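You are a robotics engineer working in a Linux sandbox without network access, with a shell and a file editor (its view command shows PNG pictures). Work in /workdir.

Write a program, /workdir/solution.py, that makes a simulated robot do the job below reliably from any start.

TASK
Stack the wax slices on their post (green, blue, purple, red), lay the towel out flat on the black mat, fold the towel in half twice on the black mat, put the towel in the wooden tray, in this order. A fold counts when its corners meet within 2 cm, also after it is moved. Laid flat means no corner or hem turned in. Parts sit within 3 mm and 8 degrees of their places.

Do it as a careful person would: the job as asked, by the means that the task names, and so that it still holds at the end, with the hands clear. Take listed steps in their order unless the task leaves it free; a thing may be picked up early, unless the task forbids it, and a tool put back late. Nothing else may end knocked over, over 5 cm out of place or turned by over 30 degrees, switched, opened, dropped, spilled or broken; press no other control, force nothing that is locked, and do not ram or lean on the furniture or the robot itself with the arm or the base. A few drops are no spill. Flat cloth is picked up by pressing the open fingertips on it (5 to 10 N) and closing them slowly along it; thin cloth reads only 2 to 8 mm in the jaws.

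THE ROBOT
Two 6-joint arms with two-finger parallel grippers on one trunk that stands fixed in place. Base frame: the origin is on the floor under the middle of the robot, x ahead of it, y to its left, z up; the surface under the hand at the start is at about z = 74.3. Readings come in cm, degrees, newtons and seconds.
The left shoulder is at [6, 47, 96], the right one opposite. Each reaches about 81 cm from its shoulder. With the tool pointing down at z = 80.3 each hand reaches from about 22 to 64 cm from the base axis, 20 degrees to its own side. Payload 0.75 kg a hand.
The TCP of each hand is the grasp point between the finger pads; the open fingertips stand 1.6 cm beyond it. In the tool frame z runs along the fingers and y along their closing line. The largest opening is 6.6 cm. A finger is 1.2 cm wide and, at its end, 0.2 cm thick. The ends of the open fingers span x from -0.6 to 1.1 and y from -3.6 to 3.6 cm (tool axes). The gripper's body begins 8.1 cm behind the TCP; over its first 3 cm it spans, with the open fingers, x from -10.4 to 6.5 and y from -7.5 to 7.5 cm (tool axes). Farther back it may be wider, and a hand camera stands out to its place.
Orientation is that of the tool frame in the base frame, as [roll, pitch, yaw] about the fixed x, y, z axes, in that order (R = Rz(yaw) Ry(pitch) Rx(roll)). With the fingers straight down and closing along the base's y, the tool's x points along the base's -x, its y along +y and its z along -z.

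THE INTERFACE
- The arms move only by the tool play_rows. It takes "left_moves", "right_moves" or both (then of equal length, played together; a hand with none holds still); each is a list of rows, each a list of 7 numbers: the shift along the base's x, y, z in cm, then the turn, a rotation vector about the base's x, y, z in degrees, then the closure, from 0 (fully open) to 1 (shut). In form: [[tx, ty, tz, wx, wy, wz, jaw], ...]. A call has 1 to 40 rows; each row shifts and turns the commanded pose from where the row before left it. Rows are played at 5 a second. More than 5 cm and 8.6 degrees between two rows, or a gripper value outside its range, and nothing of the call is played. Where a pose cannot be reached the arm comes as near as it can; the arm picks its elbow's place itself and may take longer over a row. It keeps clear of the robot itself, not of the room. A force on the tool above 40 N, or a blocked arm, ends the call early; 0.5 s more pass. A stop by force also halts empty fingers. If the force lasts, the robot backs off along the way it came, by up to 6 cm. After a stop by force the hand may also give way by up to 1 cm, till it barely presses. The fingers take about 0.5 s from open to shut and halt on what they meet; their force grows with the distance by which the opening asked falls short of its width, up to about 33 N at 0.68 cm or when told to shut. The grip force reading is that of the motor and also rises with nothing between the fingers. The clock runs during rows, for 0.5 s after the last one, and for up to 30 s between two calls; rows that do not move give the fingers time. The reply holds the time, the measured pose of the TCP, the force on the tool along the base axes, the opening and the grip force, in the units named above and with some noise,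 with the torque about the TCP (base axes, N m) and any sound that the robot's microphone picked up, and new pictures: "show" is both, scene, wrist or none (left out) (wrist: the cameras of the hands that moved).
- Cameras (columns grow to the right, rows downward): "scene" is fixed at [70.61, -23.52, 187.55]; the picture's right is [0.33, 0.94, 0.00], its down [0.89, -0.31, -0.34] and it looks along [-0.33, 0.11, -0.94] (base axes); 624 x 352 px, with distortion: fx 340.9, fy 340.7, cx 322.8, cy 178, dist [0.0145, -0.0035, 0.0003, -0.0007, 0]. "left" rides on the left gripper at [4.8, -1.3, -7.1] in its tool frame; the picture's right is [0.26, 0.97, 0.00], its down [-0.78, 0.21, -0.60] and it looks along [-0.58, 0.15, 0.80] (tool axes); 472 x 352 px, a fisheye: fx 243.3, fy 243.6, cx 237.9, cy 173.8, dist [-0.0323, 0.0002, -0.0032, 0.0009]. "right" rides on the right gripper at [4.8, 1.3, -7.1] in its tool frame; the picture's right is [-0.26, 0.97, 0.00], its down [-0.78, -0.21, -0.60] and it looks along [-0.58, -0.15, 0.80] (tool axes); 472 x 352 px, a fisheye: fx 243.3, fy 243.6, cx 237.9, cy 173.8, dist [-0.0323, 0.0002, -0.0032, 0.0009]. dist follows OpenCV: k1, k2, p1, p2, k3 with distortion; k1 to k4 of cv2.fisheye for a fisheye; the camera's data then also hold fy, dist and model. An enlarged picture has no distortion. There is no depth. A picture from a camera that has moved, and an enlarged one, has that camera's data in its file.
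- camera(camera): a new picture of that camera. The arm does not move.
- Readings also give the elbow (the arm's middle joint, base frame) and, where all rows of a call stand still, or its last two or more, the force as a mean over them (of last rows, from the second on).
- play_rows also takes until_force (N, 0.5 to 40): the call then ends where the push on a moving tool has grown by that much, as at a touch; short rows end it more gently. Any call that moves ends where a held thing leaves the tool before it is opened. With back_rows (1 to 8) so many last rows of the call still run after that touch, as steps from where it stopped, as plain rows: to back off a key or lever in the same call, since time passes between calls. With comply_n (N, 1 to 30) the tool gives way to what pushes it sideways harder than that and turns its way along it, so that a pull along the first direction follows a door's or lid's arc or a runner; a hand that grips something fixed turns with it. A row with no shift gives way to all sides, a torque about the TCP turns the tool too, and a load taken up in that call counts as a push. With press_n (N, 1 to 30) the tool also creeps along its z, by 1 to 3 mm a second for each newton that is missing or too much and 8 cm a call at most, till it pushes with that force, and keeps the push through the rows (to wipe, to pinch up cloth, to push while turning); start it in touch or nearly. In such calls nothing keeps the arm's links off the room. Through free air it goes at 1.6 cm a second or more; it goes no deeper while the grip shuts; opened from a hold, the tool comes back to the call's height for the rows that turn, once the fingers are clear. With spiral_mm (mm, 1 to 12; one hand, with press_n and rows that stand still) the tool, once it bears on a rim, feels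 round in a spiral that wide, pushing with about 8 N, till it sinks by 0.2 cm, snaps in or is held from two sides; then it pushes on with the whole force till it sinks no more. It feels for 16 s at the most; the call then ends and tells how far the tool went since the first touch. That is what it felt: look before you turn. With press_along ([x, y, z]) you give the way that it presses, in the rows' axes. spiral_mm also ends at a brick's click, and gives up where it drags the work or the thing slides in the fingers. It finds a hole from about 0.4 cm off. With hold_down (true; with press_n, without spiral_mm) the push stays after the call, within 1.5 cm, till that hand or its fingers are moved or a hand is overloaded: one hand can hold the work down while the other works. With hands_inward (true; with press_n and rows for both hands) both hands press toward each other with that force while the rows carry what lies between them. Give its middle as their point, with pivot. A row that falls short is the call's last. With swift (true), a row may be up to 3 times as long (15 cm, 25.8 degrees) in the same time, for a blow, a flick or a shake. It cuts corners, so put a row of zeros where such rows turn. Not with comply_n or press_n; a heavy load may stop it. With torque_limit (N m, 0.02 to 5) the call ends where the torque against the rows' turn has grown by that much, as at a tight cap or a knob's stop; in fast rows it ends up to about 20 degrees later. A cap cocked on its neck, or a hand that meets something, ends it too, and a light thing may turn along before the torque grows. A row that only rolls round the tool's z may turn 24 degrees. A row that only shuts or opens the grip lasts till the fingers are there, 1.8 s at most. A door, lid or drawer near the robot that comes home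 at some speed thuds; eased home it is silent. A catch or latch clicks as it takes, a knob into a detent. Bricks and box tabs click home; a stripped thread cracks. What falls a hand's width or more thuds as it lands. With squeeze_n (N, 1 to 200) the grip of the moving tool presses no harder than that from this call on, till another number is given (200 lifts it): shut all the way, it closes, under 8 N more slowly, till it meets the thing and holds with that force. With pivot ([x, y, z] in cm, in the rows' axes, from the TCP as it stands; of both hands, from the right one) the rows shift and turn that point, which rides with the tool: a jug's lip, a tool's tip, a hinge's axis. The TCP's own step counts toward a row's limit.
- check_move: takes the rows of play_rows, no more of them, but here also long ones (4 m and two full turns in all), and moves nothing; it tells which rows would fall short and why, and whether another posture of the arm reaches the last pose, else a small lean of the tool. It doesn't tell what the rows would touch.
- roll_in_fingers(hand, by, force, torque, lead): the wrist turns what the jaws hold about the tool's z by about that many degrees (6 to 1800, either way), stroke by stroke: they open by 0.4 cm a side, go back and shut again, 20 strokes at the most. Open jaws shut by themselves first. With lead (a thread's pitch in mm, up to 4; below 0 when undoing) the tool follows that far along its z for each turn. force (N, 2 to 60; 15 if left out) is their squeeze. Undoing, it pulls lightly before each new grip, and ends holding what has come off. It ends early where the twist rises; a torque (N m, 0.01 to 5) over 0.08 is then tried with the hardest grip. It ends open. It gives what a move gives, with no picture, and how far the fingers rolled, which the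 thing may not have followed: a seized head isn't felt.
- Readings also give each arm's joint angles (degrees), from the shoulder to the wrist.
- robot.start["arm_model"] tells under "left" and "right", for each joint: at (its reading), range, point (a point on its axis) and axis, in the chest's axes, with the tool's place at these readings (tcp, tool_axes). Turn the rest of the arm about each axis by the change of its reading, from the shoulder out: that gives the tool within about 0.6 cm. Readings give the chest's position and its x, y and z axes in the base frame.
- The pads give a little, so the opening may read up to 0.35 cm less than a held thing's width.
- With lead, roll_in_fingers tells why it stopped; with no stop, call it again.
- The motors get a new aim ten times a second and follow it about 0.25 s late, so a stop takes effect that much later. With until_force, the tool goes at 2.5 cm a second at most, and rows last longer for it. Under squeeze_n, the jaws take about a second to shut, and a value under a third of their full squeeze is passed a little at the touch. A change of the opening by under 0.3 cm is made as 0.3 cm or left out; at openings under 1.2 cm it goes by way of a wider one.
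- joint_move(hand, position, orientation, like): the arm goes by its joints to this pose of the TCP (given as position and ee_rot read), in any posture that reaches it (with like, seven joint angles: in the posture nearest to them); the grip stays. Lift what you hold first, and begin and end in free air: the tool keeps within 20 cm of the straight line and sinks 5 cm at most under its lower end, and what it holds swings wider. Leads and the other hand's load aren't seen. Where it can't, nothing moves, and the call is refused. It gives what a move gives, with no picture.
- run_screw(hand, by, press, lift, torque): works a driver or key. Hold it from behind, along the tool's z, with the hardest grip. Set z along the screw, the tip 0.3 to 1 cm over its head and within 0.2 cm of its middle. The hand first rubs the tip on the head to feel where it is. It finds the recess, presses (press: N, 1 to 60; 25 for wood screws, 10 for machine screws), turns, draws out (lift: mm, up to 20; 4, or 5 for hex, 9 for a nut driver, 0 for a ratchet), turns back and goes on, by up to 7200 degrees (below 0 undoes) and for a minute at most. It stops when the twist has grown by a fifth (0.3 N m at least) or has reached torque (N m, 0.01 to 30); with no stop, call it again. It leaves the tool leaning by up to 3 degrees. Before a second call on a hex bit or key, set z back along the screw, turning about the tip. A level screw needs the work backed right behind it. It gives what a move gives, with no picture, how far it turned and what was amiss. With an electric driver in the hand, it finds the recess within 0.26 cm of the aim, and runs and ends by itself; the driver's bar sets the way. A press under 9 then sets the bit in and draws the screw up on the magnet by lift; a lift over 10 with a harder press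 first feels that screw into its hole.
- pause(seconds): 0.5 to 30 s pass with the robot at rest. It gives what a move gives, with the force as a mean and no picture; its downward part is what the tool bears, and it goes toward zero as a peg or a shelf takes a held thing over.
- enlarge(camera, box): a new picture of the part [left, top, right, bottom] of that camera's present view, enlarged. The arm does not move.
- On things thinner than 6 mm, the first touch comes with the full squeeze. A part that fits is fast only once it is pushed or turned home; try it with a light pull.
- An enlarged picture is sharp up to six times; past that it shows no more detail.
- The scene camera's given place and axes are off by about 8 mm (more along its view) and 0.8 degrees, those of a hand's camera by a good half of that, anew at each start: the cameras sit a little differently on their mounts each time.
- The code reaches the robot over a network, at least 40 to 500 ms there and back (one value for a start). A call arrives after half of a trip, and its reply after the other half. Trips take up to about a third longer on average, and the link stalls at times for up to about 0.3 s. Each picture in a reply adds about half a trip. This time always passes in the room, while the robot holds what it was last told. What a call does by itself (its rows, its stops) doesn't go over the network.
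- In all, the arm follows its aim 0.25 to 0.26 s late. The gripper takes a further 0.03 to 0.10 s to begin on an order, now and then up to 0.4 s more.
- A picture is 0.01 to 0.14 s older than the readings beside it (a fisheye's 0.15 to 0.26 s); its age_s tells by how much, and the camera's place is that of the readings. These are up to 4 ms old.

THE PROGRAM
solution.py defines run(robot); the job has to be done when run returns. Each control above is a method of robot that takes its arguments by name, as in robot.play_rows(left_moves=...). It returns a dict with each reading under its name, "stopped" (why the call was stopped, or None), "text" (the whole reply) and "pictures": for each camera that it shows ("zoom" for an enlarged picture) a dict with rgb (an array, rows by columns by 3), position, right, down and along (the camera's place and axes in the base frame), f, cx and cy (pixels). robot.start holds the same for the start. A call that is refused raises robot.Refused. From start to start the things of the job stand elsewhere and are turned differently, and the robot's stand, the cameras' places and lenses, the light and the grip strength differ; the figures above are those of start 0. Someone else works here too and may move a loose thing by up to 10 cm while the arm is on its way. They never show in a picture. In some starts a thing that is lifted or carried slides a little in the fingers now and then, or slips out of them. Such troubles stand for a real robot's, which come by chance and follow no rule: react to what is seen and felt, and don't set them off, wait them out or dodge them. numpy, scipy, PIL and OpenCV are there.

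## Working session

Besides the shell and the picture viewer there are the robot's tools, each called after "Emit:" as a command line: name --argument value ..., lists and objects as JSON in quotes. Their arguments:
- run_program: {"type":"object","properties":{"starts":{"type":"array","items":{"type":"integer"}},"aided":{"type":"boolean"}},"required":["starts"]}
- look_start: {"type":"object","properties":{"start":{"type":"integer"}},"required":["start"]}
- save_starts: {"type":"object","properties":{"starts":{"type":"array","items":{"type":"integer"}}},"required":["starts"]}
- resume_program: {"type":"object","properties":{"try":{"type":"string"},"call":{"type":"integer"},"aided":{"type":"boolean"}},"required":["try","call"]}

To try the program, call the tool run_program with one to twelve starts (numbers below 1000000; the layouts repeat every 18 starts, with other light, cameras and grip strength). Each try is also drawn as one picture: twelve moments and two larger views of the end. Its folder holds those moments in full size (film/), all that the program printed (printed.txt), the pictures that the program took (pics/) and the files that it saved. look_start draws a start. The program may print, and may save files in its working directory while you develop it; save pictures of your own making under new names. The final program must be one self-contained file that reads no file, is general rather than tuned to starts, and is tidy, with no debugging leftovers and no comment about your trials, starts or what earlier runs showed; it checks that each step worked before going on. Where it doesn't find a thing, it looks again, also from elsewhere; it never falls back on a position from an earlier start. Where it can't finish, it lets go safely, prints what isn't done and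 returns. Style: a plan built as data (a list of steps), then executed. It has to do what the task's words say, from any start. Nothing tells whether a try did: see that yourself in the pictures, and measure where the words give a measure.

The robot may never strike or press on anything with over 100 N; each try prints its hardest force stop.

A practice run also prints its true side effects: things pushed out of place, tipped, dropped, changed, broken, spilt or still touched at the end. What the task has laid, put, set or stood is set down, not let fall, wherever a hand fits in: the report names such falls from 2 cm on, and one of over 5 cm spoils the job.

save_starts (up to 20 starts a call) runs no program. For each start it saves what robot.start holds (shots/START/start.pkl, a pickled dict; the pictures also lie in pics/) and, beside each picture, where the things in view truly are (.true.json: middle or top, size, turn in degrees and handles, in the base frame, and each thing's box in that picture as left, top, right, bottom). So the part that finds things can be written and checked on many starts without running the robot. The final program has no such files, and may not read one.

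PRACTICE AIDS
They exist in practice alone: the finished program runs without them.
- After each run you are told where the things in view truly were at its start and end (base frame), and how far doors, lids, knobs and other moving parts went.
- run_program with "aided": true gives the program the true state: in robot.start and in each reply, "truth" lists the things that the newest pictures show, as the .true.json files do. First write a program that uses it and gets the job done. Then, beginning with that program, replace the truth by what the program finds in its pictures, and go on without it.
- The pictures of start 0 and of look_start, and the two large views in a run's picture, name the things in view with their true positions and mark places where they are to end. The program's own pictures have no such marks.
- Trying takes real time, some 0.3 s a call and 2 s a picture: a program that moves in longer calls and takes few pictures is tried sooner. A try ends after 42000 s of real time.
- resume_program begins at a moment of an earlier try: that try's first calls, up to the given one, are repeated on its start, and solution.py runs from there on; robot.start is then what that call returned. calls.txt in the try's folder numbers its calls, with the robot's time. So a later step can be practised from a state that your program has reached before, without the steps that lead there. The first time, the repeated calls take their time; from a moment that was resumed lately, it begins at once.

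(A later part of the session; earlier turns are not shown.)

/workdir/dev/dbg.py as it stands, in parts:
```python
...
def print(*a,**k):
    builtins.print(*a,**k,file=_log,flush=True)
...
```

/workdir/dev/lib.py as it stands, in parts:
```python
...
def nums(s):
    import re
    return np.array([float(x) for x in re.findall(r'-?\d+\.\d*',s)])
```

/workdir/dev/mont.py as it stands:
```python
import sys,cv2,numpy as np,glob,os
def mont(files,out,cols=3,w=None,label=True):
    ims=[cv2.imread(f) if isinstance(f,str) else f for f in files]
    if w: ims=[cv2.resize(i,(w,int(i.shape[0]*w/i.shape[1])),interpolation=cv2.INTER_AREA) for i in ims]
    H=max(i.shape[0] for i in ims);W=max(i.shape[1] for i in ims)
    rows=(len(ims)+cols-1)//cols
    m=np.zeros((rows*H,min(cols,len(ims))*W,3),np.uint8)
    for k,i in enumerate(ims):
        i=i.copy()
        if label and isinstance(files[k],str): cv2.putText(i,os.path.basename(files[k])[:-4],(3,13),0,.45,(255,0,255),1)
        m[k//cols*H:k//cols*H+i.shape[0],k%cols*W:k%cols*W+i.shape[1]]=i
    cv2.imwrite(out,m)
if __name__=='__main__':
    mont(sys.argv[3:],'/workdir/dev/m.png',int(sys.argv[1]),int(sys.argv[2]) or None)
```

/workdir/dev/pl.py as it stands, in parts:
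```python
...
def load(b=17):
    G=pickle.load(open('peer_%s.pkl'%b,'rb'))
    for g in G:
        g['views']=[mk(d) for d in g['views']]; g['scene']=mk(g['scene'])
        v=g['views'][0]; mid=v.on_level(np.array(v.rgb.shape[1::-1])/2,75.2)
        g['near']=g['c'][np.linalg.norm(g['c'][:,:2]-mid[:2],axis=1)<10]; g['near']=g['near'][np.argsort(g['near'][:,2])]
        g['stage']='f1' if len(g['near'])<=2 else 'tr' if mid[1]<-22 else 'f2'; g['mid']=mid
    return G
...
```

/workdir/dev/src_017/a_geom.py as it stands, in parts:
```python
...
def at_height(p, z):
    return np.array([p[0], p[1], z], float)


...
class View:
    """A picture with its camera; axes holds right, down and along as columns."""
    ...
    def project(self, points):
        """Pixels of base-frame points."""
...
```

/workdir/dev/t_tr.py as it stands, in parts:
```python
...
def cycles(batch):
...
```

```bash
cd /workdir/dev; cat t_tr.py t_c.py lib.py; python3 t_c.py 18 | cut -c1-220
```

```text
from lib import *
import re,ast
def cycles(batch):
    out=[]
    for r in runs(batch):
        s=r.split('start')[-1]; var=None; c=None; step=None
        for l in open(r+'/log.txt'):
            l=l.strip()
            if l.startswith('VARIANT'): var=l.split()[1:]
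            elif l.startswith('FLAT?'): flat=np.array([t[:2] for t in eval(l[l.index('[('):].replace('np.','').replace('_',''))]) if '[(' in l else None
            elif l.startswith('ABCD'): abcd=[int(x) for x in l.split()[1:]]
            elif l.startswith('LAID'): c=dict(flat=flat,s=s,abcd=abcd,run=r,var=var,laid=nums(l)[:12].reshape(4,3)); out.append(c)
            elif l.startswith('STEP'): step='f1' if 'once' in l else 'f2' if 'again' in l else 'tr' if 'in the tray' in l else None
            elif c is None or step is None: continue
            elif l.startswith('TRACK'): n=nums(l); c[step,l.split()[1]]=n[:12].reshape(4,3); c[step,l.split()[1],'h']=n[12:].reshape(-1,3)
            elif l.startswith('GOAL'): c[step,'goal']=nums(l).reshape(-1,3)
            elif l.startswith('HOLD'): c[step,'hold',l.split()[2]]=nums(l); c[step,'att',l.split()[2]]=int(l.split()[1])
            elif l.startswith(('CORRECT','SLANT')): c[step,l.split()[0]]=nums(l); c[step,l.split()[0],l.split()[1]]=nums(l)
            elif l.startswith('DRAG'): c['drag']=int(l.split()[1])
            elif l.startswith('TARGET'): c.setdefault((step,'target'),[]).append(nums(l))
            elif l.startswith('#') and ' view ' in l: last=nums(l)[:12].reshape(-1,3); lastn=int(l.split()[2])
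            elif l.startswith('DID') : ok='True' in l
            elif l.startswith('CHECK') and ok and (step,'end') not in c: c[step,'end']=last[abcd]; c[step,'n']=lastn
    return out
if __name__=='__main__':
    C=[c for c in cycles(16) if ('f1','end') in c]
    f=lambda v,n=2:' '.join('%4.1f'%x for x in v[:n])
    for side,(t,b),i in (('left',(1,0),0),('right',(2,3),1)):
        print(side,' seen-A | hand-A | down B-hand | B-A: down | open | up | end || A moved in release')
        for c in sorted(C,key=lambda c:c['var'][0]):
            h=c['f1','down','h'][i]; d,o,u,e=(c['f1',k] for k in('down','open','up','end')); T=c['f1','target'][i]
            print(c['s'],'%-6s'%c['var'][0],f(T[-2:]-d[b,:2]),len(T),'|',f(h-d[b],3),'|',f(d[t]-h,3),'|',f(d[t]-d[b]),'|',f(o[t]-o[b]),'|',f(e[t]-e[b],3),'||',f(e[b]-d[b]),'  hold',f(c['f1','hold',side],2), 'x %.0f y %.0f'%tuple(h[:2]))
from t_tr import *
f=lambda v,n=2:' '.join('%4.1f'%x for x in v[:n])
mx=lambda c:max(length((p-q)[:2]) for p in c for q in c)
print('        f1: B-A, C-D | slant | f2: B-A, C-A, D-A max | tray: B-A, C-A, D-A max')
R={}
for c in sorted(cycles(sys.argv[1]),key=lambda c:c['var'][3] if c['var'] else 0):
    if ('f1','end') not in c: continue
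    v=c['var'][3] if c['var'] else ''
    e=c['f1','end']; s=f"{c['s']} {v:>3} {f(e[1]-e[0])}, {f(e[2]-e[3])}"; R.setdefault('f1',[]).append(np.r_[(e[1]-e[0])[:2],(e[2]-e[3])[:2]])
    for st in('f2','tr'):
        if (st,'end') in c: e=c[st,'end']; s+=' | '+', '.join(f(e[i]-e[0]) for i in(1,2,3))+'  [%.1f]'%mx(e); R.setdefault(st,[]).append((e-e[0])[1:,:2].ravel())
    if ('tr','end') in c: R.setdefault('d'+v,[]).append(R['tr'][-1]-R['f2'][-1])
    print(s)
for k,v in R.items(): print(k,len(v),np.median(v,0),np.std(v,0))
import glob,pickle,sys,os
for _f in sorted(glob.glob('/workdir/src/*.py')): exec(compile(open(_f).read(),_f,'exec'))
from mont import mont
np.set_printoptions(precision=2,suppress=True,linewidth=170)
def records(run,kind):
    out=[]
    with open(run+'/rec.pkl','rb') as f:
        while True:
            try: r=pickle.load(f)
            except Exception: break
            if r['kind']!=kind: continue
            if kind=='view':
                v=View.__new__(View); v.__dict__=r['view']; v.rgb=np.ascontiguousarray(cv2.imdecode(v.rgb,1)[...,::-1]); r['view']=v
                if r['pose']: r['pose']=Pose(**r['pose'])
            out.append(r)
    return out
def runs(n): return sorted(glob.glob(f'/workdir/runs/{int(n):03d}_*'),key=lambda s:int(''.join(c for c in s.split('start')[-1].split('_')[0] if c.isdigit()) or 0))
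def tag(img,text):
    img=np.ascontiguousarray(img[...,::-1]); cv2.putText(img,text,(3,20),0,.7,(255,0,255),2); return img
def rig_of(run):
    import types,re
    with open(run+'/state.pkl','rb') as f:
        start=pickle.load(f)
        while True:
            try: s=pickle.load(f)
            except Exception: break
    rig=Rig(types.SimpleNamespace(start=start)); rig.scene_error=s['scene_error']
    for a in rig.arms: a.__dict__.update(s['arms'][a.name]); a.command=Pose(**a.command)
    rig.mat=Rectangle(s['mat'][0],MAT_SIZE,s['mat'][1])
    m=re.search(r'^TRAY .*',open(run+'/log.txt').read(),re.M)
    if m:
        n=nums(m[0]); rig.tray=Rectangle(n[:2],n[2:4],n[4]); rig.obstacles['tray']=rig.tray.border(TRAY_RIM)
    return rig
def nums(s):
    import re
    return np.array([float(x) for x in re.findall(r'-?\d+\.\d*',s)])
        f1: B-A, C-D | slant | f2: B-A, C-A, D-A max | tray: B-A, C-A, D-A max
0      0.7  0.5,  0.6  1.7 |  0.6 -0.2,  1.4  1.9,  0.6  0.8  [2.4]
0     -0.6 -0.4,  0.3  1.3
0      0.1 -0.1, -0.2  1.0 |  0.1 -0.2,  1.6  1.1,  2.3  0.0  [2.3]
0      0.2 -0.3, -1.7  1.2
0     -0.1  0.1,  0.5  1.5 | -0.1 -0.6,  0.9  0.1,  0.7 -0.4  [1.2]
1      0.8  0.2,  0.6  1.4 |  1.0 -0.4,  1.9  2.3,  0.9  0.6  [3.0]
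1      1.5 -0.1,  0.8  1.3
1      1.7  0.1, -0.2  2.0
1      1.2  0.4,  0.0  1.9 |  1.3  0.3,  1.6  1.4,  1.1  0.8  [2.1]
2     -2.5  0.1,  0.4  0.9
2     -3.3  0.5, -1.6  1.5
2     -0.9  0.8, -2.1  2.1
2     -1.1  0.1, -0.8  1.6 | -1.0 -0.4, -0.5  0.8, -0.5  0.1  [1.3]
2      0.4 -0.8, -0.5  1.9 |  0.7 -0.1,  0.2 -0.1,  0.5 -0.2  [0.7] |  0.4 -0.1,  0.1  0.4, -0.3 -0.1  [0.7]
3     -1.8 -0.6, -0.7  1.0
3      0.6  0.2, -0.5  1.6 |  0.8  0.8,  0.1 -0.1,  0.9  0.2  [1.1] |  0.3  0.7,  0.1  0.2,  0.1 -0.2  [0.9]
3      0.7  0.1, -1.0  1.9
3     -3.7  2.1, -6.5  4.0
3     -0.5 -0.7, -2.0  0.5
3     -0.7 -0.7, -2.0  0.2
4      1.6  0.3,  0.4  1.8
5      0.3  0.9,  0.8  2.3
5     -0.5  0.2, -0.6  1.3 | -0.1 -0.2,  0.3  1.0,  0.5  0.6  [1.3] |  0.2  0.2,  0.7  1.2,  0.4  0.2  [1.4]
5      1.4 -0.1,  0.4  2.0
5      0.9  0.1,  0.9  1.8
6      1.0 -0.3,  0.4  1.7 |  1.5  0.4,  1.6  0.2,  1.2 -0.1  [1.6] |  1.1  0.3,  1.3  0.7,  0.2 -0.2  [1.5]
6      0.4  0.3,  0.0  1.2 |  0.7 -0.7,  0.7  0.7,  0.3 -1.0  [1.7]
6      0.7  0.4, -0.5  0.8 |  1.0  0.3,  1.2  1.8,  1.0  0.6  [2.2]
7     -0.1 -0.9,  0.2  0.9 |  0.1 -0.5,  0.6  0.5,  0.4  0.2  [1.1] |  0.6  0.0,  0.9  1.3,  0.5  0.1  [1.6]
7     -1.6  0.3,  0.4  1.7
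7      0.6 -0.1,  0.3  0.9 |  1.1 -1.0,  1.5  1.0,  0.6 -0.6  [2.0]
7      0.6 -0.7,  1.0  1.1 |  0.7 -0.7,  1.9  1.2,  0.8  0.2  [2.2]
8      0.8  0.0,  0.5  1.3 |  1.4 -0.1,  1.5  0.1,  1.9  0.0  [1.9]
8      0.1  0.4, -0.2  1.3 |  0.3 -0.4,  0.8  1.2,  0.0 -0.3  [1.7]
8      0.7  0.4, -0.2  1.4 |  1.0 -0.1,  0.4  1.5,  1.0  0.5  [1.7] |  0.9  0.0,  0.0  1.5,  0.1  0.4  [1.7]
8      0.5 -0.1, -0.2  0.9 |  0.8 -0.6,  0.8  0.2,  0.1 -1.0  [1.4] |  0.6 -0.7,  0.4  0.4, -0.6 -1.2  [1.9]
9      0.9  0.5, -0.7  1.4 |  0.9  0.4,  0.7  2.0,  0.6  1.1  [2.1]
9     -0.5 -0.2, -2.3  1.3
9      3.7 -0.6,  7.3  2.6
9      0.7  0.3, -0.3  1.6 |  0.8  0.1,  0.9  1.1,  1.0 -0.1  [1.4] |  0.5 -0.1,  0.8  0.8,  0.2 -0.3  [1.3]
10     -1.1  0.0, -0.5  0.8
10     -0.1  0.0, -0.8  1.1
10     -2.2  0.1, -0.5  1.4 | -2.4  0.0, -1.2  2.1, -0.1  0.4  [2.4]
11     -1.0 -0.3, -0.7 -0.1 | -1.5 -1.6,  0.4  0.8,  1.3 -1.3  [3.1]
11     -0.5  1.2, -0.9  2.0
11     -1.7 -1.1,  1.4  1.2
11     -1.3 -0.2, -0.5  0.4 | -1.5 -1.5,  0.1  1.1,  0.4 -0.6  [3.1]
11      0.5 -0.2, -0.9  0.3
f1 48 [ 0.25  0.1  -0.2   1.35] [1.33 0.55 1.65 0.66]
f2 24 [ 0.7  -0.2   0.8   1.05  0.65  0.05] [0.98 0.56 0.75 0.7  0.59 0.61]
tr 8 [ 0.55  0.    0.55  0.75  0.15 -0.15] [0.28 0.37 0.43 0.45 0.34 0.45]
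d 8 [-0.25 -0.05 -0.1   0.25 -0.8  -0.15] [0.33 0.24 0.28 0.32 0.37 0.16]
```

```bash
cd /workdir/dev; cat > t_b.py <<'E'
from t_tr import *
C=[c for c in cycles(sys.argv[1]) if ('f1','end') in c]
f=lambda v,n=2:' '.join('%4.1f'%x for x in v[:n])
for side,(t,b),i in (('left',(1,0),0),('right',(2,3),1)):
    if side not in sys.argv[2:]: continue
    print(side,'A slid| seen-A | hand-A | down B-hand | B-A: down | open | end || A moved in release')
    for c in sorted(C,key=lambda c:(c['f1','end'][t]-c['f1','end'][b])[0]):
        h=c['f1','down','h'][i]; d,o,e=(c['f1',k] for k in('down','open','end')); T=c['f1','target'][i-2]
        print('%2s'%c['s'],f(d[b]-c['laid'][b]),'|',f(T[-2:]-d[b,:2]),len(T),'|',f(h-d[b],3),'|',f(d[t]-h,3),'|',f(d[t]-d[b]),'|',f(o[t]-o[b],3),'|',f(e[t]-e[b],3),'||',f(e[b]-d[b]),' h',f(c['f1','hold',side],2),c['f1','att',side],'%.2f'%c['f1','hold',side][-1], 'x%.0f'%h[0])
E
python3 t_b.py 18 left right
```

```text
left A slid| seen-A | hand-A | down B-hand | B-A: down | open | end || A moved in release
 3  0.0 -0.2 | -0.1 -0.1 4 |  1.3 -1.8  2.2 | -0.8  0.0  1.4 |  0.5 -1.8 | -3.5  1.9  1.6 | -3.7  2.1  0.0 ||  0.0  0.1  h -1.8 -2.1 0 0.28 x31
 2  0.8  0.1 |  0.1 -0.8 4 |  1.2 -2.4  2.2 | -0.7  0.1 -1.0 |  0.5 -2.3 | -3.3  0.5  0.0 | -3.3  0.5  0.0 ||  0.0  0.0  h -1.4 -2.4 0 0.23 x39
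 2  0.9 -0.1 | -0.1 -0.7 4 |  1.2 -2.3  2.1 | -0.5  1.2  0.8 |  0.7 -1.1 | -2.5  0.1  0.0 | -2.5  0.1  0.0 ||  0.0  0.0  h -1.7 -2.1 0 0.23 x37
10  0.8  0.5 | -1.4  0.1 2 |  1.2 -0.9  1.7 | -1.1 -0.8 -0.4 |  0.1 -1.7 | -2.2  0.1  1.8 | -2.2  0.1  1.8 ||  0.0  0.0  h -1.8 -2.1 0 0.31 x31
 3  0.2  0.0 | -0.1 -0.1 4 |  1.4 -1.7  2.1 | -0.2  0.2  0.8 |  1.2 -1.5 | -1.8 -0.6  0.2 | -1.8 -0.6  0.2 ||  0.0  0.0  h -1.9 -2.2 0 0.25 x32
11  1.0 -0.2 |  0.0  0.2 4 |  1.0 -2.1  2.2 | -0.9 -0.4 -0.6 |  0.1 -2.5 | -1.7 -1.1  0.8 | -1.7 -1.1  0.8 ||  0.0  0.0  h -1.6 -2.7 0 0.25 x40
 7  0.6  0.1 | -0.5  0.3 4 |  0.8 -1.3  1.9 |  0.3  0.8  1.5 |  1.1 -0.5 | -1.7  0.2  1.1 | -1.6  0.3  0.0 ||  0.0  0.0  h -1.8 -2.2 0 0.27 x31
11  0.1  0.0 | -0.1 -0.1 4 |  1.1 -1.8  1.9 | -0.6  0.1  0.3 |  0.5 -1.7 | -1.3 -0.2  0.8 | -1.3 -0.2  0.8 ||  0.0  0.0  h -1.2 -2.4 0 0.22 x41
10  0.5  0.2 |  0.6  0.6 4 |  2.3 -1.0  2.4 | -2.2 -0.7  0.8 |  0.1 -1.7 | -1.1  0.0  0.9 | -1.1  0.0  0.9 ||  0.0  0.0  h -1.6 -2.4 0 0.25 x32
 2  0.3 -0.2 | -0.2 -0.8 4 |  1.1 -2.3  1.7 | -0.9  1.0  1.0 |  0.2 -1.3 | -1.1  0.1  0.3 | -1.1  0.1  0.3 ||  0.0  0.0  h -1.6 -2.1 0 0.23 x35
11  0.0  0.0 |  0.1  0.0 4 |  1.5 -1.8  2.2 | -1.1 -0.1  0.5 |  0.4 -1.9 | -1.0 -0.3  0.6 | -1.0 -0.3  0.6 ||  0.0  0.0  h -1.1 -2.6 0 0.25 x42
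 2  0.4 -0.1 | -0.3 -0.7 4 |  0.9 -2.7  2.0 |  0.1  0.7 -0.1 |  1.0 -2.0 | -0.9  0.8  0.7 | -0.9  0.8  0.7 ||  0.0  0.0  h -1.4 -2.4 0 0.23 x37
 3  0.2  0.0 | -0.1 -0.1 4 |  1.3 -1.5  2.1 | -0.5  0.3  1.0 |  0.8 -1.2 | -0.7 -0.7  0.9 | -0.7 -0.7  0.9 ||  0.0  0.1  h -1.8 -2.1 0 0.28 x32
 0  0.5  0.2 | -0.1  0.3 4 |  1.7 -1.0  2.0 | -1.1 -0.6  0.9 |  0.6 -1.6 | -0.6 -0.4  1.4 | -0.6 -0.4  1.4 ||  0.0  0.0  h -2.0 -2.0 0 0.26 x32
 3  0.1  0.0 | -0.1 -0.2 4 |  1.6 -1.9  2.0 | -1.0  0.0  1.1 |  0.6 -1.9 | -0.5 -0.7  0.3 | -0.5 -0.7  0.3 ||  0.0  0.0  h -1.8 -2.4 0 0.28 x31
 5  0.2  0.1 |  0.4 -0.1 4 |  1.7 -1.6  2.1 | -1.2  0.2  1.1 |  0.5 -1.4 | -0.5  0.2  0.5 | -0.5  0.2  0.5 ||  0.1  0.0  h -1.5 -2.3 0 0.26 x37
 9  0.4  0.1 | -0.3  0.3 4 |  1.5 -1.2  2.0 | -0.9 -0.7  0.8 |  0.6 -1.9 | -0.5 -0.2  0.6 | -0.5 -0.2  0.6 ||  0.0  0.1  h -2.1 -2.0 0 0.26 x31
11  0.0  0.0 |  0.0  0.1 4 |  1.3 -1.5  2.1 | -0.1  0.6  0.9 |  1.2 -0.9 | -0.5  1.2  0.0 | -0.5  1.2  0.0 ||  0.0  0.0  h -1.2 -2.3 0 0.24 x40
 0  1.0  0.4 |  0.0  0.4 4 |  1.6 -1.2  2.2 | -0.1 -0.7 -0.5 |  1.5 -1.9 |  2.7 -3.6  3.3 | -0.1  0.1  0.6 ||  0.0  0.0  h -1.6 -2.1 0 0.16 x33
 7  0.9  0.2 | -0.7  0.0 4 |  0.6 -1.4  1.0 | -0.3 -0.7  0.1 |  0.3 -2.1 | -0.1 -0.9  0.4 | -0.1 -0.9  0.4 ||  0.0  0.0  h -2.2 -1.6 0 0.24 x31
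10  0.4 -0.2 |  0.6  0.5 4 |  2.4 -1.0  1.6 | -1.1 -0.8 -0.4 |  1.3 -1.8 | -0.1  0.0  1.7 | -0.1  0.0  1.7 ||  0.1  0.0  h -2.0 -2.3 0 0.41 x31
 0  0.1 -0.1 |  0.1  0.2 4 |  1.7 -0.7  1.5 | -0.6 -0.7  0.3 |  1.1 -1.4 |  0.1 -0.1  0.6 |  0.1 -0.1  0.6 ||  0.0  0.0  h -1.7 -2.4 0 0.26 x31
 8  1.4  0.2 |  0.2 -0.0 4 |  1.8 -1.6  1.2 | -1.1  0.2  1.6 |  0.6 -1.4 |  0.1  0.4  0.5 |  0.1  0.4  0.5 ||  0.0  0.0  h -2.3 -2.0 0 0.27 x33
 0  0.0 -0.5 | -0.0  0.2 4 |  1.5 -0.7  1.2 | -0.8 -0.9  0.5 |  0.7 -1.6 |  0.2 -0.3  0.6 |  0.2 -0.3  0.6 || -0.1  0.0  h -1.7 -2.0 0 0.22 x31
 5  0.3  0.1 |  0.3 -0.0 4 |  1.3 -2.0  2.2 | -0.4  0.7  1.7 |  0.9 -1.3 |  0.3  0.9  0.4 |  0.3  0.9  0.4 ||  0.0  0.0  h -1.6 -2.4 0 0.26 x37
 2  0.7 -0.1 | -0.1 -0.8 4 |  1.0 -2.8  2.3 | -0.4  0.2 -0.7 |  0.6 -2.6 |  0.4 -0.8  0.7 |  0.4 -0.8  0.7 ||  0.0  0.0  h -1.3 -2.5 0 0.16 x37
 6  0.3  0.1 | -0.4 -0.5 4 |  0.9 -1.8  1.8 | -0.2  0.6  1.6 |  0.7 -1.2 |  0.4  0.3  0.5 |  0.4  0.3  0.5 ||  0.0  0.0  h -1.6 -2.1 0 0.27 x30
 8  0.3  0.1 |  0.3 -0.1 4 |  1.7 -1.4  1.0 | -0.4  0.4  0.7 |  1.3 -1.0 |  0.5 -0.1  1.0 |  0.5 -0.1  1.0 ||  0.1  0.0  h -2.0 -2.0 0 0.23 x31
11  0.0  0.0 |  0.0 -0.2 4 |  2.0 -1.7  2.1 | -0.2  0.1 -0.2 |  1.8 -1.6 |  0.5 -0.2  0.6 |  0.5 -0.2  0.6 ||  0.0  0.0  h -1.5 -2.5 0 0.22 x42
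 7  0.6  0.2 | -0.8 -0.0 4 |  0.8 -1.6  1.9 | -0.1 -0.5  0.4 |  0.7 -2.1 |  0.6 -0.7  0.7 |  0.6 -0.7  0.7 ||  0.0  0.0  h -2.3 -1.7 0 0.24 x32
 3  0.6  0.2 | -0.1 -0.2 4 |  1.6 -1.7  2.0 |  0.1 -0.1 -0.4 |  1.7 -1.8 |  0.6  0.2  0.8 |  0.6  0.2  0.8 ||  0.0  0.0  h -1.8 -2.2 0 0.23 x32
 7  0.1  0.0 | -0.6  0.2 4 |  1.2 -1.4  2.3 |  0.4  0.1  0.5 |  1.6 -1.3 |  0.6 -0.1  0.9 |  0.6 -0.1  0.9 ||  0.0  0.0  h -1.8 -2.2 0 0.27 x31
 3  0.8  0.2 | -0.1 -0.2 4 |  1.4 -1.7  2.0 | -0.0 -0.4 -0.5 |  1.4 -2.1 |  0.7  0.1  0.7 |  0.7  0.1  0.7 ||  0.0  0.0  h -1.9 -2.3 0 0.17 x32
 6  0.4  0.1 | -0.4 -0.3 4 |  1.2 -1.6  1.9 | -0.3  0.5  1.3 |  0.9 -1.1 |  0.7  0.4  0.5 |  0.7  0.4  0.5 ||  0.0  0.0  h -2.0 -1.7 0 0.29 x31
 8  1.2  0.5 |  0.2 -0.1 4 |  1.7 -1.3  1.2 | -0.7  0.4  1.2 |  1.0 -0.9 |  0.7  0.4  0.4 |  0.7  0.4  0.4 ||  0.0  0.0  h -2.2 -1.6 0 0.27 x32
 0  0.2  0.0 |  0.0  0.2 4 |  1.8 -1.0  1.9 | -0.8 -0.5  0.7 |  1.0 -1.5 |  0.7  0.5  0.6 |  0.7  0.5  0.6 ||  0.0  0.0  h -2.0 -2.1 0 0.22 x32
 9  0.5  0.0 | -0.3  0.2 4 |  1.5 -1.4  2.2 |  0.4  0.1  0.3 |  1.9 -1.3 |  0.7  0.3  0.5 |  0.7  0.3  0.5 ||  0.0  0.0  h -1.7 -2.4 0 0.23 x30
 8  1.2  0.0 |  0.0 -0.2 4 |  1.6 -2.0  1.9 |  0.2  0.5  0.3 |  1.8 -1.5 |  0.8  0.0  0.6 |  0.8  0.0  0.6 ||  0.0  0.0  h -2.2 -2.0 0 0.23 x35
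 1  0.5 -0.1 |  0.5 -0.9 4 |  1.8 -2.4  1.8 | -0.7  1.2  1.3 |  1.1 -1.2 |  0.8  0.2  0.6 |  0.8  0.2  0.6 ||  0.0  0.0  h -1.7 -2.5 0 0.26 x37
 5  1.2  0.1 |  0.2 -0.1 4 |  1.9 -1.9  2.5 | -0.2  0.1 -0.1 |  1.7 -1.8 |  0.9  0.1  0.8 |  0.9  0.1  0.8 ||  0.0  0.0  h -2.1 -1.9 0 0.22 x38
 9  0.4 -0.1 | -0.4  0.3 4 |  1.4 -1.3  2.3 | -0.4 -0.1  1.4 |  1.0 -1.4 |  0.9  0.5  0.7 |  0.9  0.5  0.7 ||  0.0  0.0  h -1.5 -2.3 0 0.26 x31
 6  0.6 -0.1 | -0.2 -0.4 4 |  1.1 -1.9  1.2 |  0.3  0.3  0.1 |  1.4 -1.6 |  1.0 -0.3  0.7 |  1.0 -0.3  0.7 ||  0.0  0.0  h -1.7 -2.3 0 0.24 x32
 1  1.0  0.1 |  0.5 -1.0 4 |  2.0 -2.2  2.0 | -0.9  1.1  1.3 |  1.1 -1.1 |  1.2  0.4  0.5 |  1.2  0.4  0.5 ||  0.0  0.0  h -1.6 -2.0 0 0.26 x38
 5  0.3 -0.1 |  0.3 -0.0 4 |  2.0 -1.7  2.4 | -0.4 -0.2 -0.4 |  1.6 -1.9 |  1.4 -0.1  0.9 |  1.4 -0.1  0.9 ||  0.0  0.1  h -1.4 -2.4 0 0.22 x38
 1  0.0  0.0 |  0.4 -1.0 4 |  2.0 -2.7  2.3 | -0.4  0.8 -0.2 |  1.6 -1.9 |  1.5 -0.1  1.5 |  1.5 -0.1  1.5 ||  0.0  0.0  h -1.6 -2.2 0 0.24 x38
 4  0.0 -0.1 |  0.2 -0.3 4 |  1.8 -1.7  2.2 | -0.4 -0.1 -0.3 |  1.4 -1.8 |  1.6  0.3  1.2 |  1.6  0.3  1.2 ||  0.0  0.0  h -1.6 -2.1 0 0.22 x37
 1  0.7  0.1 |  0.3 -1.0 4 |  2.0 -2.5  2.0 | -0.6  1.2  0.7 |  1.4 -1.3 |  1.7  0.1  0.3 |  1.7  0.1  0.3 ||  0.0  0.0  h -1.7 -2.2 0 0.24 x37
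 9  0.0 -0.2 | -0.2  0.3 4 |  1.2 -1.6  2.3 | -0.4 -0.1  1.5 |  0.8 -1.7 |  1.8 -1.5  4.4 |  3.7 -0.6  4.3 ||  0.0  0.0  h -1.6 -2.1 0 0.26 x31
right A slid| seen-A | hand-A | down B-hand | B-A: down | open | end || A moved in release
 3  1.2 -0.3 |  0.0  0.0 4 |  2.2  3.1  1.6 | -0.8  0.0  1.1 |  1.4  3.1 | -6.5  4.0 -0.3 | -6.5  4.0 -0.3 ||  0.2 -0.1  h -2.3  2.0 0 0.25 x33
 9  0.1  0.0 |  0.3  0.3 4 |  2.2  2.9  0.9 | -1.0  0.1  0.9 |  1.2  3.0 | -2.4  1.5  0.7 | -2.3  1.3 -0.1 ||  0.0 -0.1  h -2.1  2.1 0 0.26 x33
 2  0.7 -0.2 | -0.0 -0.2 4 |  1.8  2.9  1.7 | -0.2 -0.0  0.6 |  1.6  2.9 | -2.1  2.1  0.0 | -2.1  2.1  0.0 ||  0.0  0.0  h -1.9  2.2 0 0.23 x37
 3  1.3 -0.7 | -0.1  0.1 4 |  1.9  2.8  1.4 | -0.9  0.3  0.7 |  1.0  3.1 | -2.0  1.1  2.4 | -2.0  0.5  0.2 ||  0.0  0.0  h -2.3  2.0 0 0.25 x34
 3  1.0 -0.2 | -0.1  0.0 4 |  2.2  2.7  1.5 | -1.0  0.4  0.8 |  1.2  3.1 | -2.2  1.0  2.8 | -2.0  0.2  0.2 ||  0.0  0.0  h -2.3  2.1 0 0.25 x33
 0  1.6 -0.9 | -1.4  1.3 2 |  0.9  3.8  1.0 | -1.3 -0.4  0.6 | -0.4  3.4 | -1.7  1.2  0.1 | -1.7  1.2  0.1 ||  0.0  0.0  h -2.3  1.9 0 0.26 x33
 2  0.8 -0.1 | -0.0 -0.1 4 |  1.9  2.8  1.3 | -0.5 -0.1  1.4 |  1.4  2.7 | -1.6  1.5  0.1 | -1.6  1.5  0.1 ||  0.0  0.0  h -2.2  1.9 0 0.26 x37
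 3  1.0 -0.3 | -0.3  0.1 4 |  1.6  3.2  1.4 | -0.3 -0.2  1.4 |  1.3  3.0 | -1.0  1.9  0.4 | -1.0  1.9  0.4 ||  0.0  0.0  h -2.6  1.8 0 0.28 x32
11  0.5  0.0 |  0.2  0.5 4 |  2.0  3.7  2.2 | -1.3 -0.3  0.5 |  0.7  3.4 | -0.9  2.0  1.0 | -0.9  2.0  1.0 ||  0.0  0.0  h -1.6  2.3 0 0.27 x42
11  0.3 -0.2 |  0.2  0.6 4 |  1.8  3.6  2.0 | -1.1 -0.4  1.1 |  0.7  3.2 | -0.6  0.5  2.1 | -0.9  0.3  0.9 ||  0.0  0.0  h -1.2  2.6 0 0.22 x42
10  1.8 -0.3 | -0.2  0.5 4 |  2.0  3.7  1.6 |  0.1 -0.7  0.4 |  2.1  3.0 | -0.8  1.2  1.3 | -0.8  1.1  1.0 ||  0.0  0.0  h -2.6  2.0 0 0.25 x33
 2  1.4  0.0 | -0.1 -0.2 4 |  1.7  2.9  1.5 |  0.1 -0.3  0.4 |  1.8  2.6 | -0.8  1.6  1.0 | -0.8  1.6  1.0 ||  0.0  0.0  h -2.1  2.0 0 0.26 x39
11  0.1  0.0 | -0.1  0.6 4 |  1.6  3.9  1.8 | -0.6 -0.7  1.0 |  1.0  3.2 | -0.2  0.5  2.3 | -0.7 -0.1  0.7 ||  0.0  0.0  h -1.9  2.4 0 0.24 x41
 3  1.1 -0.1 |  0.0  0.1 4 |  2.1  2.6  1.2 | -1.0  0.0  1.3 |  1.1  2.6 | -0.7  1.0  1.0 | -0.7  1.0  1.0 ||  0.0  0.0  h -2.4  1.9 0 0.25 x32
 9  1.1 -0.1 |  0.1  0.5 4 |  1.9  3.4  0.2 | -0.9 -0.2  1.4 |  1.0  3.2 | -0.8  1.4  0.4 | -0.7  1.4  0.4 || -0.1 -0.1  h -2.7  1.9 0 0.26 x33
 5  1.6 -0.3 |  0.8  0.4 4 |  2.7  3.3  0.7 | -1.0 -0.4 -0.1 |  1.7  2.9 | -0.6  1.3  0.1 | -0.6  1.3  0.1 || -0.1 -0.1  h -2.0  2.1 0 0.26 x39
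 2  0.9 -0.3 |  0.0 -0.3 4 |  1.8  2.5  1.4 | -1.2  0.6  1.1 |  0.6  3.1 | -0.5  1.9  0.5 | -0.5  1.9  0.5 || -0.1 -0.1  h -2.3  1.9 0 0.26 x37
 3  0.8 -0.1 | -0.3  0.2 4 |  1.5  3.2  1.3 | -0.5 -0.1  1.4 |  1.0  3.1 | -0.5  1.6  0.6 | -0.5  1.6  0.6 ||  0.0  0.0  h -2.4  2.0 0 0.30 x32
 6 -0.1  0.0 |  0.0 -0.3 4 |  2.2  2.5  1.4 | -1.2  0.5  1.6 |  1.0  3.0 | -0.5  0.9  1.0 | -0.5  0.8  0.6 ||  0.0  0.0  h -1.8  2.5 0 0.27 x32
10  0.9 -0.2 | -0.3  0.5 4 |  1.8  3.2  1.3 | -0.2 -0.7  1.5 |  1.6  2.5 | -0.5  0.8  0.5 | -0.5  0.8  0.5 ||  0.0  0.0  h -2.6  1.5 0 0.27 x32
10  0.2 -0.1 | -0.3  0.5 4 |  1.5  3.6  1.3 | -0.2 -0.7  1.3 |  1.3  2.9 | -0.5  1.4  0.4 | -0.5  1.4  0.4 ||  0.0  0.0  h -2.4  1.6 0 0.29 x32
11  0.9 -0.1 |  0.1  0.5 4 |  1.8  3.9  2.4 | -0.9 -0.5  0.7 |  0.9  3.4 | -0.3  0.6  1.9 | -0.5  0.4  0.7 ||  0.0  0.0  h -1.9  2.4 0 0.24 x42
 9  0.3 -0.1 |  0.3  0.4 4 |  1.7  3.3  1.2 | -0.1 -0.5  0.4 |  1.6  2.8 | -0.3  1.6  1.3 | -0.3  1.6  1.3 ||  0.0  0.0  h -2.6  1.4 0 0.29 x31
 1  1.1 -0.6 |  0.1 -0.1 4 |  1.7  2.7  1.8 | -0.0  0.2  0.2 |  1.7  2.9 | -0.2  2.0  0.3 | -0.2  2.0  0.3 ||  0.0  0.0  h -2.0  2.1 0 0.26 x39
 8  0.3 -0.1 |  0.1  0.3 4 |  1.7  3.0  1.6 | -0.1 -0.1  0.3 |  1.6  2.9 | -0.2  1.4  1.5 | -0.2  1.4  1.5 ||  0.0  0.0  h -1.8  2.2 0 0.27 x32
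 0  0.6 -0.2 |  0.4  0.6 4 |  2.2  3.4  1.4 | -1.0 -1.1  1.5 |  1.2  2.3 | -0.2  1.0  0.6 | -0.2  1.0  0.6 ||  0.0  0.0  h -2.3  1.8 0 0.29 x32
 8  0.2  0.0 |  0.2  0.1 4 |  2.2  2.5  1.6 | -1.0  0.5  0.9 |  1.2  3.0 | -0.2  1.3  0.6 | -0.2  1.3  0.6 ||  0.0  0.0  h -2.1  2.2 0 0.27 x32
 8  0.9 -0.2 |  0.2  0.2 4 |  2.0  2.8  1.3 | -0.4  0.1  0.7 |  1.6  2.9 | -0.2  0.9  0.6 | -0.2  0.9  0.6 ||  0.0  0.0  h -2.3  2.1 0 0.23 x32
 1  1.0  0.2 |  0.1 -0.1 4 |  1.7  2.9  1.7 | -0.1  0.2  0.2 |  1.6  3.1 |  0.0  1.9  0.7 |  0.0  1.9  0.7 || -0.1  0.0  h -2.2  2.0 0 0.26 x39
 6  0.7  0.0 |  0.1 -0.3 4 |  1.9  2.2  1.4 | -0.3  0.1  0.3 |  1.6  2.4 |  0.0  1.2  0.6 |  0.0  1.2  0.6 ||  0.0  0.0  h -2.0  1.9 0 0.26 x32
 7  0.0  0.0 | -0.3  0.4 4 |  1.8  3.1  2.2 | -0.5  0.0  0.7 |  1.3  3.1 |  0.2  0.9  0.9 |  0.2  0.9  0.9 ||  0.0  0.0  h -1.9  2.2 0 0.27 x31
 7  0.5 -0.3 |  0.0  0.3 4 |  2.0  3.0  1.3 | -0.6 -0.0  0.6 |  1.4  3.0 |  0.3  0.9  0.7 |  0.3  0.9  0.7 || -0.1 -0.2  h -2.0  2.3 0 0.24 x32
 0  0.8 -0.3 |  0.5  0.6 4 |  1.9  3.7  1.2 | -0.4 -1.0  0.4 |  1.5  2.7 |  0.3  1.3  1.1 |  0.3  1.3  1.1 ||  0.0  0.0  h -1.9  2.2 0 0.26 x33
 2  1.0 -0.2 |  0.0 -0.3 4 |  2.4  2.7  1.8 | -0.5  0.4  0.5 |  1.8  3.1 |  0.4  0.9  1.0 |  0.4  0.9  1.0 ||  0.0  0.0  h -1.9  2.4 0 0.26 x37
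 4  0.8 -0.1 |  0.6  0.1 4 |  2.6  3.3  1.6 | -1.5  0.0  1.1 |  1.1  3.3 |  0.4  1.8  0.7 |  0.4  1.8  0.7 ||  0.0  0.0  h -2.0  2.4 0 0.25 x38
 5  1.0 -0.5 |  0.6  0.6 4 |  2.4  3.5  1.3 | -1.1 -0.7  0.7 |  1.3  2.8 |  0.4  2.0  0.9 |  0.4  2.0  0.9 || -0.1 -0.1  h -2.2  2.0 0 0.26 x38
 7  1.2 -0.5 | -0.0  0.3 4 |  1.8  3.2  1.5 | -0.7  0.2  0.7 |  1.1  3.4 |  0.4  1.7  1.1 |  0.4  1.7  1.1 ||  0.0  0.0  h -2.1  2.0 0 0.24 x33
 6  0.5 -0.2 |  0.1 -0.4 4 |  2.1  2.6  1.6 | -0.8  0.3  1.0 |  1.3  2.9 |  0.4  1.7  0.9 |  0.4  1.7  0.9 ||  0.0  0.0  h -2.3  2.0 0 0.26 x31
 0  0.5 -0.2 |  0.4  0.6 4 |  2.3  3.5  1.2 | -0.6 -1.0  0.5 |  1.7  2.5 |  0.5  1.5  1.2 |  0.5  1.5  1.2 || -0.1 -0.1  h -2.5  1.9 0 0.26 x33
 8  0.1  0.3 |  0.3  0.1 4 |  1.7  2.4  1.1 | -0.6 -0.2  1.4 |  1.1  2.2 |  0.5  1.3  0.6 |  0.5  1.3  0.6 ||  0.0 -0.1  h -1.9  2.0 0 0.23 x31
 0  0.9 -0.5 |  0.3  0.7 4 |  2.0  3.3  1.0 | -0.5 -0.8  0.2 |  1.5  2.6 |  0.6  1.7  1.3 |  0.6  1.7  1.3 ||  0.0  0.0  h -2.4  1.9 0 0.26 x33
 1  1.4 -0.5 |  0.3 -0.3 4 |  2.0  2.2  1.3 | -0.5  0.4  0.5 |  1.5  2.6 |  0.6  1.4  0.7 |  0.6  1.4  0.7 || -0.1  0.0  h -2.0  1.8 0 0.26 x39
 1  0.5  0.0 |  0.2 -0.1 4 |  1.8  2.8  1.6 | -0.2 -0.2  0.9 |  1.6  2.6 |  0.8  1.3  0.7 |  0.8  1.3  0.7 ||  0.0  0.0  h -2.0  2.4 0 0.26 x37
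 5  0.1  0.0 |  0.6  0.4 4 |  2.5  2.8 -0.3 | -1.1 -0.4  0.1 |  1.4  2.4 |  1.0  2.4  1.0 |  0.8  2.3  0.4 || -0.5 -0.5  h -1.6  2.3 0 0.26 x37
 5  0.4 -0.1 |  0.7  0.5 4 |  2.4  3.3  1.3 | -0.9 -0.8  0.5 |  1.5  2.5 |  0.9  1.8  1.1 |  0.9  1.8  1.1 ||  0.0 -0.1  h -2.1  2.0 0 0.22 x36
 7 -0.1  0.0 | -0.3  0.5 4 |  1.2  3.6  1.3 | -0.4 -0.2  1.0 |  0.9  3.3 |  1.0  1.1  0.6 |  1.0  1.1  0.6 ||  0.0  0.0  h -1.9  2.2 0 0.24 x31
11  1.0 -0.1 |  0.1  0.6 4 |  1.7  4.0  2.1 | -1.0 -0.4  0.7 |  0.7  3.6 |  1.4  1.2  1.1 |  1.4  1.2  1.1 ||  0.0  0.0  h -1.8  2.4 0 0.24 x41
 9  1.6 -0.5 |  0.4  0.3 4 |  2.5  3.0  1.3 | -0.8 -0.2  1.5 |  1.7  2.8 |  3.5  2.7  4.9 |  7.3  2.6  1.9 ||  0.0  0.0  h -2.5  1.8 0 0.26 x33
```

```bash
cd /workdir/dev; cat mont.py; ls ../runs/018_start3/pics | head -5; ls ../runs/018_start3/pics | wc -l; grep -n -B22 -A8 'TRACK down' ../runs/018_start3/log.txt | awk '/TRACK down/{n++} n>=4' | sed -n 10,42p | cut -c1-230; head -3 ../runs/018_start3/calls.txt | cut -c1-200
```

```text
import sys,cv2,numpy as np,glob,os
def mont(files,out,cols=3,w=None,label=True):
    ims=[cv2.imread(f) if isinstance(f,str) else f for f in files]
    if w: ims=[cv2.resize(i,(w,int(i.shape[0]*w/i.shape[1])),interpolation=cv2.INTER_AREA) for i in ims]
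    H=max(i.shape[0] for i in ims);W=max(i.shape[1] for i in ims)
    rows=(len(ims)+cols-1)//cols
    m=np.zeros((rows*H,min(cols,len(ims))*W,3),np.uint8)
    for k,i in enumerate(ims):
        i=i.copy()
        if label and isinstance(files[k],str): cv2.putText(i,os.path.basename(files[k])[:-4],(3,13),0,.45,(255,0,255),1)
        m[k//cols*H:k//cols*H+i.shape[0],k%cols*W:k%cols*W+i.shape[1]]=i
    cv2.imwrite(out,m)
if __name__=='__main__':
    mont(sys.argv[3:],'/workdir/dev/m.png',int(sys.argv[1]),int(sys.argv[2]) or None)
000_left.json
000_left.png
000_right.json
000_right.png
000_scene.json
492
--
721-  #409 view 142 right [[30.1, 10.1, 74.6], [56.9, 9.0, 76.1], [58.0, -26.4, 74.7], [29.9, -25.9, 74.6]] 1.0 76.1
722-CORRECT right [ 58.13 -26.69] [ 58.03 -26.52]
723-  #410 t=639.0 rt=3036 l n=4 at [56.03  8.62 76.06] f=-42 l=20 err [-0.38  0.42 -0.59  0.64  0.78 -0.09] F [-10.8   7.1   1.5] op 4.0 gf 0.0  
724-  #410 t=639.0 rt=3036 r n=4 at [ 57.3  -25.75  76.67] f=46 l=5 err [-0.09  0.13  0.02  0.23 -0.12  0.76] F [2.  0.2 3.3] op 4.0 gf 0.0  
725-  #411 t=640.0 rt=3041 l n=2 at [56.54  8.26 74.95] f=-42 l=21 err [ 0.13  0.07  0.6  -0.18 -0.24  0.27] F [-13.9  10.5   8.9] op 4.0 gf 0.1  
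726-  #411 t=640.0 rt=3041 r n=2 at [ 57.12 -25.88  74.76] f=45 l=5 err [-0.26 -0.01  0.4  -0.2   0.62  0.17] F [-13.1  -5.8  10.2] op 3.98 gf 0.0  
727-  #412 t=641.9 rt=3053 l n=7 at [56.1   6.97 74.96] f=-42 l=22 err [ 0.9   0.13  0.79 -0.93 -1.25  0.09] F [ 2.6  1.  11. ] op 0.28 gf 30.3 {'press_n': 8, 'press_along': [0, 0, -1], 'squeeze_n': 30} 
728-  #412 t=641.9 rt=3053 r n=7 at [ 56.6  -24.64  74.79] f=45 l=5 err [ 0.49 -0.02  0.62  0.34 -0.45 -0.22] F [ 8.3  2.3 10.2] op 0.25 gf 29.8 {'press_n': 8, 'press_along': [0, 0, -1], 'squeeze_n': 30} 
729-  #413 t=643.1 rt=3061 l n=3 at [54.91  6.77 76.52] f=-42 l=20 err [-0.29 -0.08 -2.16  0.36  0.55 -0.26] F [ 4.3 -2.9 -3.6] op 0.28 gf 29.7 {'squeeze_n': 200} 
730-  #413 t=643.1 rt=3061 r n=3 at [ 55.46 -24.59  76.92] f=45 l=6 err [-0.67  0.   -1.78 -0.52  1.86  0.37] F [ 5.5  2.1 -3.5] op 0.25 gf 30.2 {'squeeze_n': 200} 
731-HOLD 0 left [-1.81 -2.09] [-0.67 -0.74] 0.28
732-HOLD 0 right [-2.32  2.05] [-0.71  0.71] 0.25
733-  #414 t=646.9 rt=3087 l n=16 at [35.02  7.9  80.29] f=-129 l=17 err [ 0.13 -0.85  1.84 -1.48  2.56 -0.79] F [  4.2 -10.5  -2.3] op 0.28 gf 30.3  
734-  #414 t=646.9 rt=3087 r n=16 at [ 35.43 -22.69  80.25] f=-240 l=21 err [0.36 0.77 1.77 2.36 0.93 1.28] F [ 4.8  9.3 -2.3] op 0.25 gf 30.3  
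735-  #415 view 143 left [[30.1, 10.0, 74.6], [34.3, 7.6, 81.7], [34.8, -22.5, 81.4], [31.1, -26.2, 74.6]] 0.43 81.7
736-TARGET [30.16 10.38] [30.    9.85]
737-  #416 view 144 right [[30.1, 10.0, 74.6], [34.3, 7.6, 81.7], [34.8, -22.5, 81.4], [31.1, -26.2, 74.6]] 0.43 81.7
738-TARGET [ 29.54 -25.94] [ 31.14 -26.16]
739-  #417 t=648.7 rt=3100 l n=5 at [31.79  8.24 77.38] f=-142 l=22 err [ 0.39 -0.17  0.58 -0.99 -0.83  0.07] F [  4.3 -12.5  -3.3] op 0.28 gf 30.1  
740-  #417 t=648.7 rt=3100 r n=5 at [ 33.48 -22.78  77.53] f=-229 l=27 err [ 0.09  0.81  0.74  1.02 -0.61  0.96] F [0.5 7.5 2.5] op 0.25 gf 29.7  
741-  #418 t=649.9 rt=3109 l n=3 at [31.36  8.1  76.81] f=-142 l=22 err [-0.03 -0.33  0.91 -0.92 -0.6  -0.36] F [ 1.  -5.9  2.2] op 0.3 gf 29.6  
742-  #418 t=649.9 rt=3109 r n=3 at [ 33.32 -23.11  76.16] f=-229 l=27 err [-0.07  0.47  0.26  0.38 -0.33  1.04] F [-1.1  9.4  4.5] op 0.25 gf 30.5  
743:TRACK down [[30.1, 9.9, 74.6], [30.6, 8.1, 78.2], [32.5, -23.1, 77.3], [31.1, -26.2, 74.6]] [[31.36, 8.1, 76.81], [33.32, -23.11, 76.16]]
744-  #420 t=651.6 rt=3120 l n=5 at [31.19  9.47 76.73] f=-142 l=19 err [-0.24  1.04 -0.85  1.82  0.92 -0.4 ] F [ 2.5 -4.7 -4.6] op 6.55 gf 0.0  
745-  #420 t=651.6 rt=3120 r n=5 at [ 33.38 -24.94  76.74] f=-231 l=25 err [ 0.05 -1.35 -0.85 -1.32  1.12 -1.65] F [ 2.   3.7 -4.6] op 6.6 gf 0.0  
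746-TRACK open [[30.1, 10.0, 74.6], [26.6, 11.9, 76.2], [24.8, -22.3, 74.3], [31.3, -26.3, 74.6]] [[31.19, 9.47, 76.73], [33.38, -24.94, 76.74]]
747-  #422 t=653.8 rt=3129 l n=8 at [31.15  9.66 85.34] f=-142 l=19 err [-0.28  1.23 -1.24  2.31  1.09 -0.12] F [-0.4 -0.4 -4.7] op 6.55 gf 0.1  
748-  #422 t=653.8 rt=3129 r n=8 at [ 33.2  -25.21  85.43] f=-231 l=25 err [-0.13 -1.63 -1.17 -1.76  1.33 -1.6 ] F [-1.5  0.  -3.6] op 6.6 gf 0.2  
749-DID fold the towel once True
750-  #423 t=659.4 rt=3140 l n=25 at [28.76 61.29 99.93] f=30 l=1 err [-0.23  0.29 -0.07 -0.64  1.24 -1.02] F [-3.6 -2.9 -2.7] op 6.55 gf 0.0  
751-  #423 t=659.4 rt=3140 r n=25 at [ 27.3  -42.99  97.65] f=13 l=2 err [ 0.28 -1.03 -0.36  0.36  1.68 -0.48] F [5.3 1.7 1.2] op 6.6 gf 0.1  
--
1 3.1 s play_rows
2 3.1 s camera
3 8.2 s play_rows
```

```bash
cd /workdir/dev; ls ../runs/018_start3/pics | sed -n 270,300p | tr '\n' ' '; cat > t_v.py <<'E'
from t_tr import *
import json
def trackpics(run):
    """(step, what, picture file, corners) for each TRACK"""
    files=sorted(f for f in glob.glob(run+'/pics/*.png') if not os.path.basename(f).startswith('000')); k=0; out=[]; step=None
    for l in open(run+'/log.txt'):
        if l.startswith('STEP'): step='f1' if 'once' in l else 'f2'
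        if ' view ' in l and l.startswith('  #'): k+=1
        if l.startswith('TRACK'): out.append((step,l.split()[1],files[k] if k<len(files) else None,nums(l)[:12].reshape(4,3),files[k-2:k])); k+=1
    return out
if __name__=='__main__':
    for t in trackpics('/workdir/runs/018_start3'): print(t[:3])
E
python3 t_v.py
```

```text
389_zoom.png 390_zoom.json 390_zoom.png 392_zoom.json 392_zoom.png 393_zoom.json 393_zoom.png 395_zoom.json 395_zoom.png 396_zoom.json 396_zoom.png 399_zoom.json 399_zoom.png 400_zoom.json 400_zoom.png 401_scene.json 401_scene.png 403_right.json 403_right.png 411_zoom.json 411_zoom.png 413_left.json 413_left.png 427_zoom.json 427_zoom.png 430_left.json 430_left.png 431_right.json 431_right.png 445_zoom.json 445_zoom.png ('f1', 'down', '/workdir/runs/018_start3/pics/097_scene.png')
('f1', 'open', '/workdir/runs/018_start3/pics/099_scene.png')
('f1', 'down', '/workdir/runs/018_start3/pics/195_scene.png')
('f1', 'open', '/workdir/runs/018_start3/pics/197_scene.png')
('f2', 'down', '/workdir/runs/018_start3/pics/252_scene.png')
('f2', 'open', '/workdir/runs/018_start3/pics/254_scene.png')
('f1', 'down', '/workdir/runs/018_start3/pics/370_scene.png')
('f1', 'open', '/workdir/runs/018_start3/pics/372_scene.png')
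('f1', 'down', '/workdir/runs/018_start3/pics/460_scene.png')
('f1', 'open', '/workdir/runs/018_start3/pics/462_scene.png')
('f1', 'down', '/workdir/runs/018_start3/pics/526_scene.png')
('f1', 'open', '/workdir/runs/018_start3/pics/528_scene.png')
('f1', 'down', '/workdir/runs/018_start3/pics/667_scene.png')
('f1', 'open', '/workdir/runs/018_start3/pics/669_scene.png')
```

```bash
cd /workdir/dev; cat > t_v2.py <<'E'
from t_v import *
ims=[]
for s,idx in ((3,(1,3,4)),(2,(0,1,4))):
    T=[t for t in trackpics(f'/workdir/runs/018_start{s}') if t[0]=='f1']
    for i in idx:
        for t in T[2*i:2*i+2]:
            j=json.load(open(t[2][:-3]+'json')); j['rgb']=cv2.imread(t[2])[...,::-1]; v=View(j)
            c=v.project(at_height(t[3][[0,3]].mean(0)+[6,0,0],76)).astype(int)
            crop=v.rgb[max(c[1]-55,0):c[1]+55,c[0]-74:c[0]+74]
            if t[1]=='down': ims+=[cv2.resize(cv2.imread(f),(400,298)) for f in t[4]]
            ims.append(tag(cv2.resize(crop,(400,298),interpolation=cv2.INTER_CUBIC),f'{s} {t[1]} %.1f %.1f'%(t[3][1,0]-t[3][0,0],t[3][2,0]-t[3][3,0])))
mont(ims,'m.png',4)
E
python3 t_v2.py
```

```text
(no output)
```

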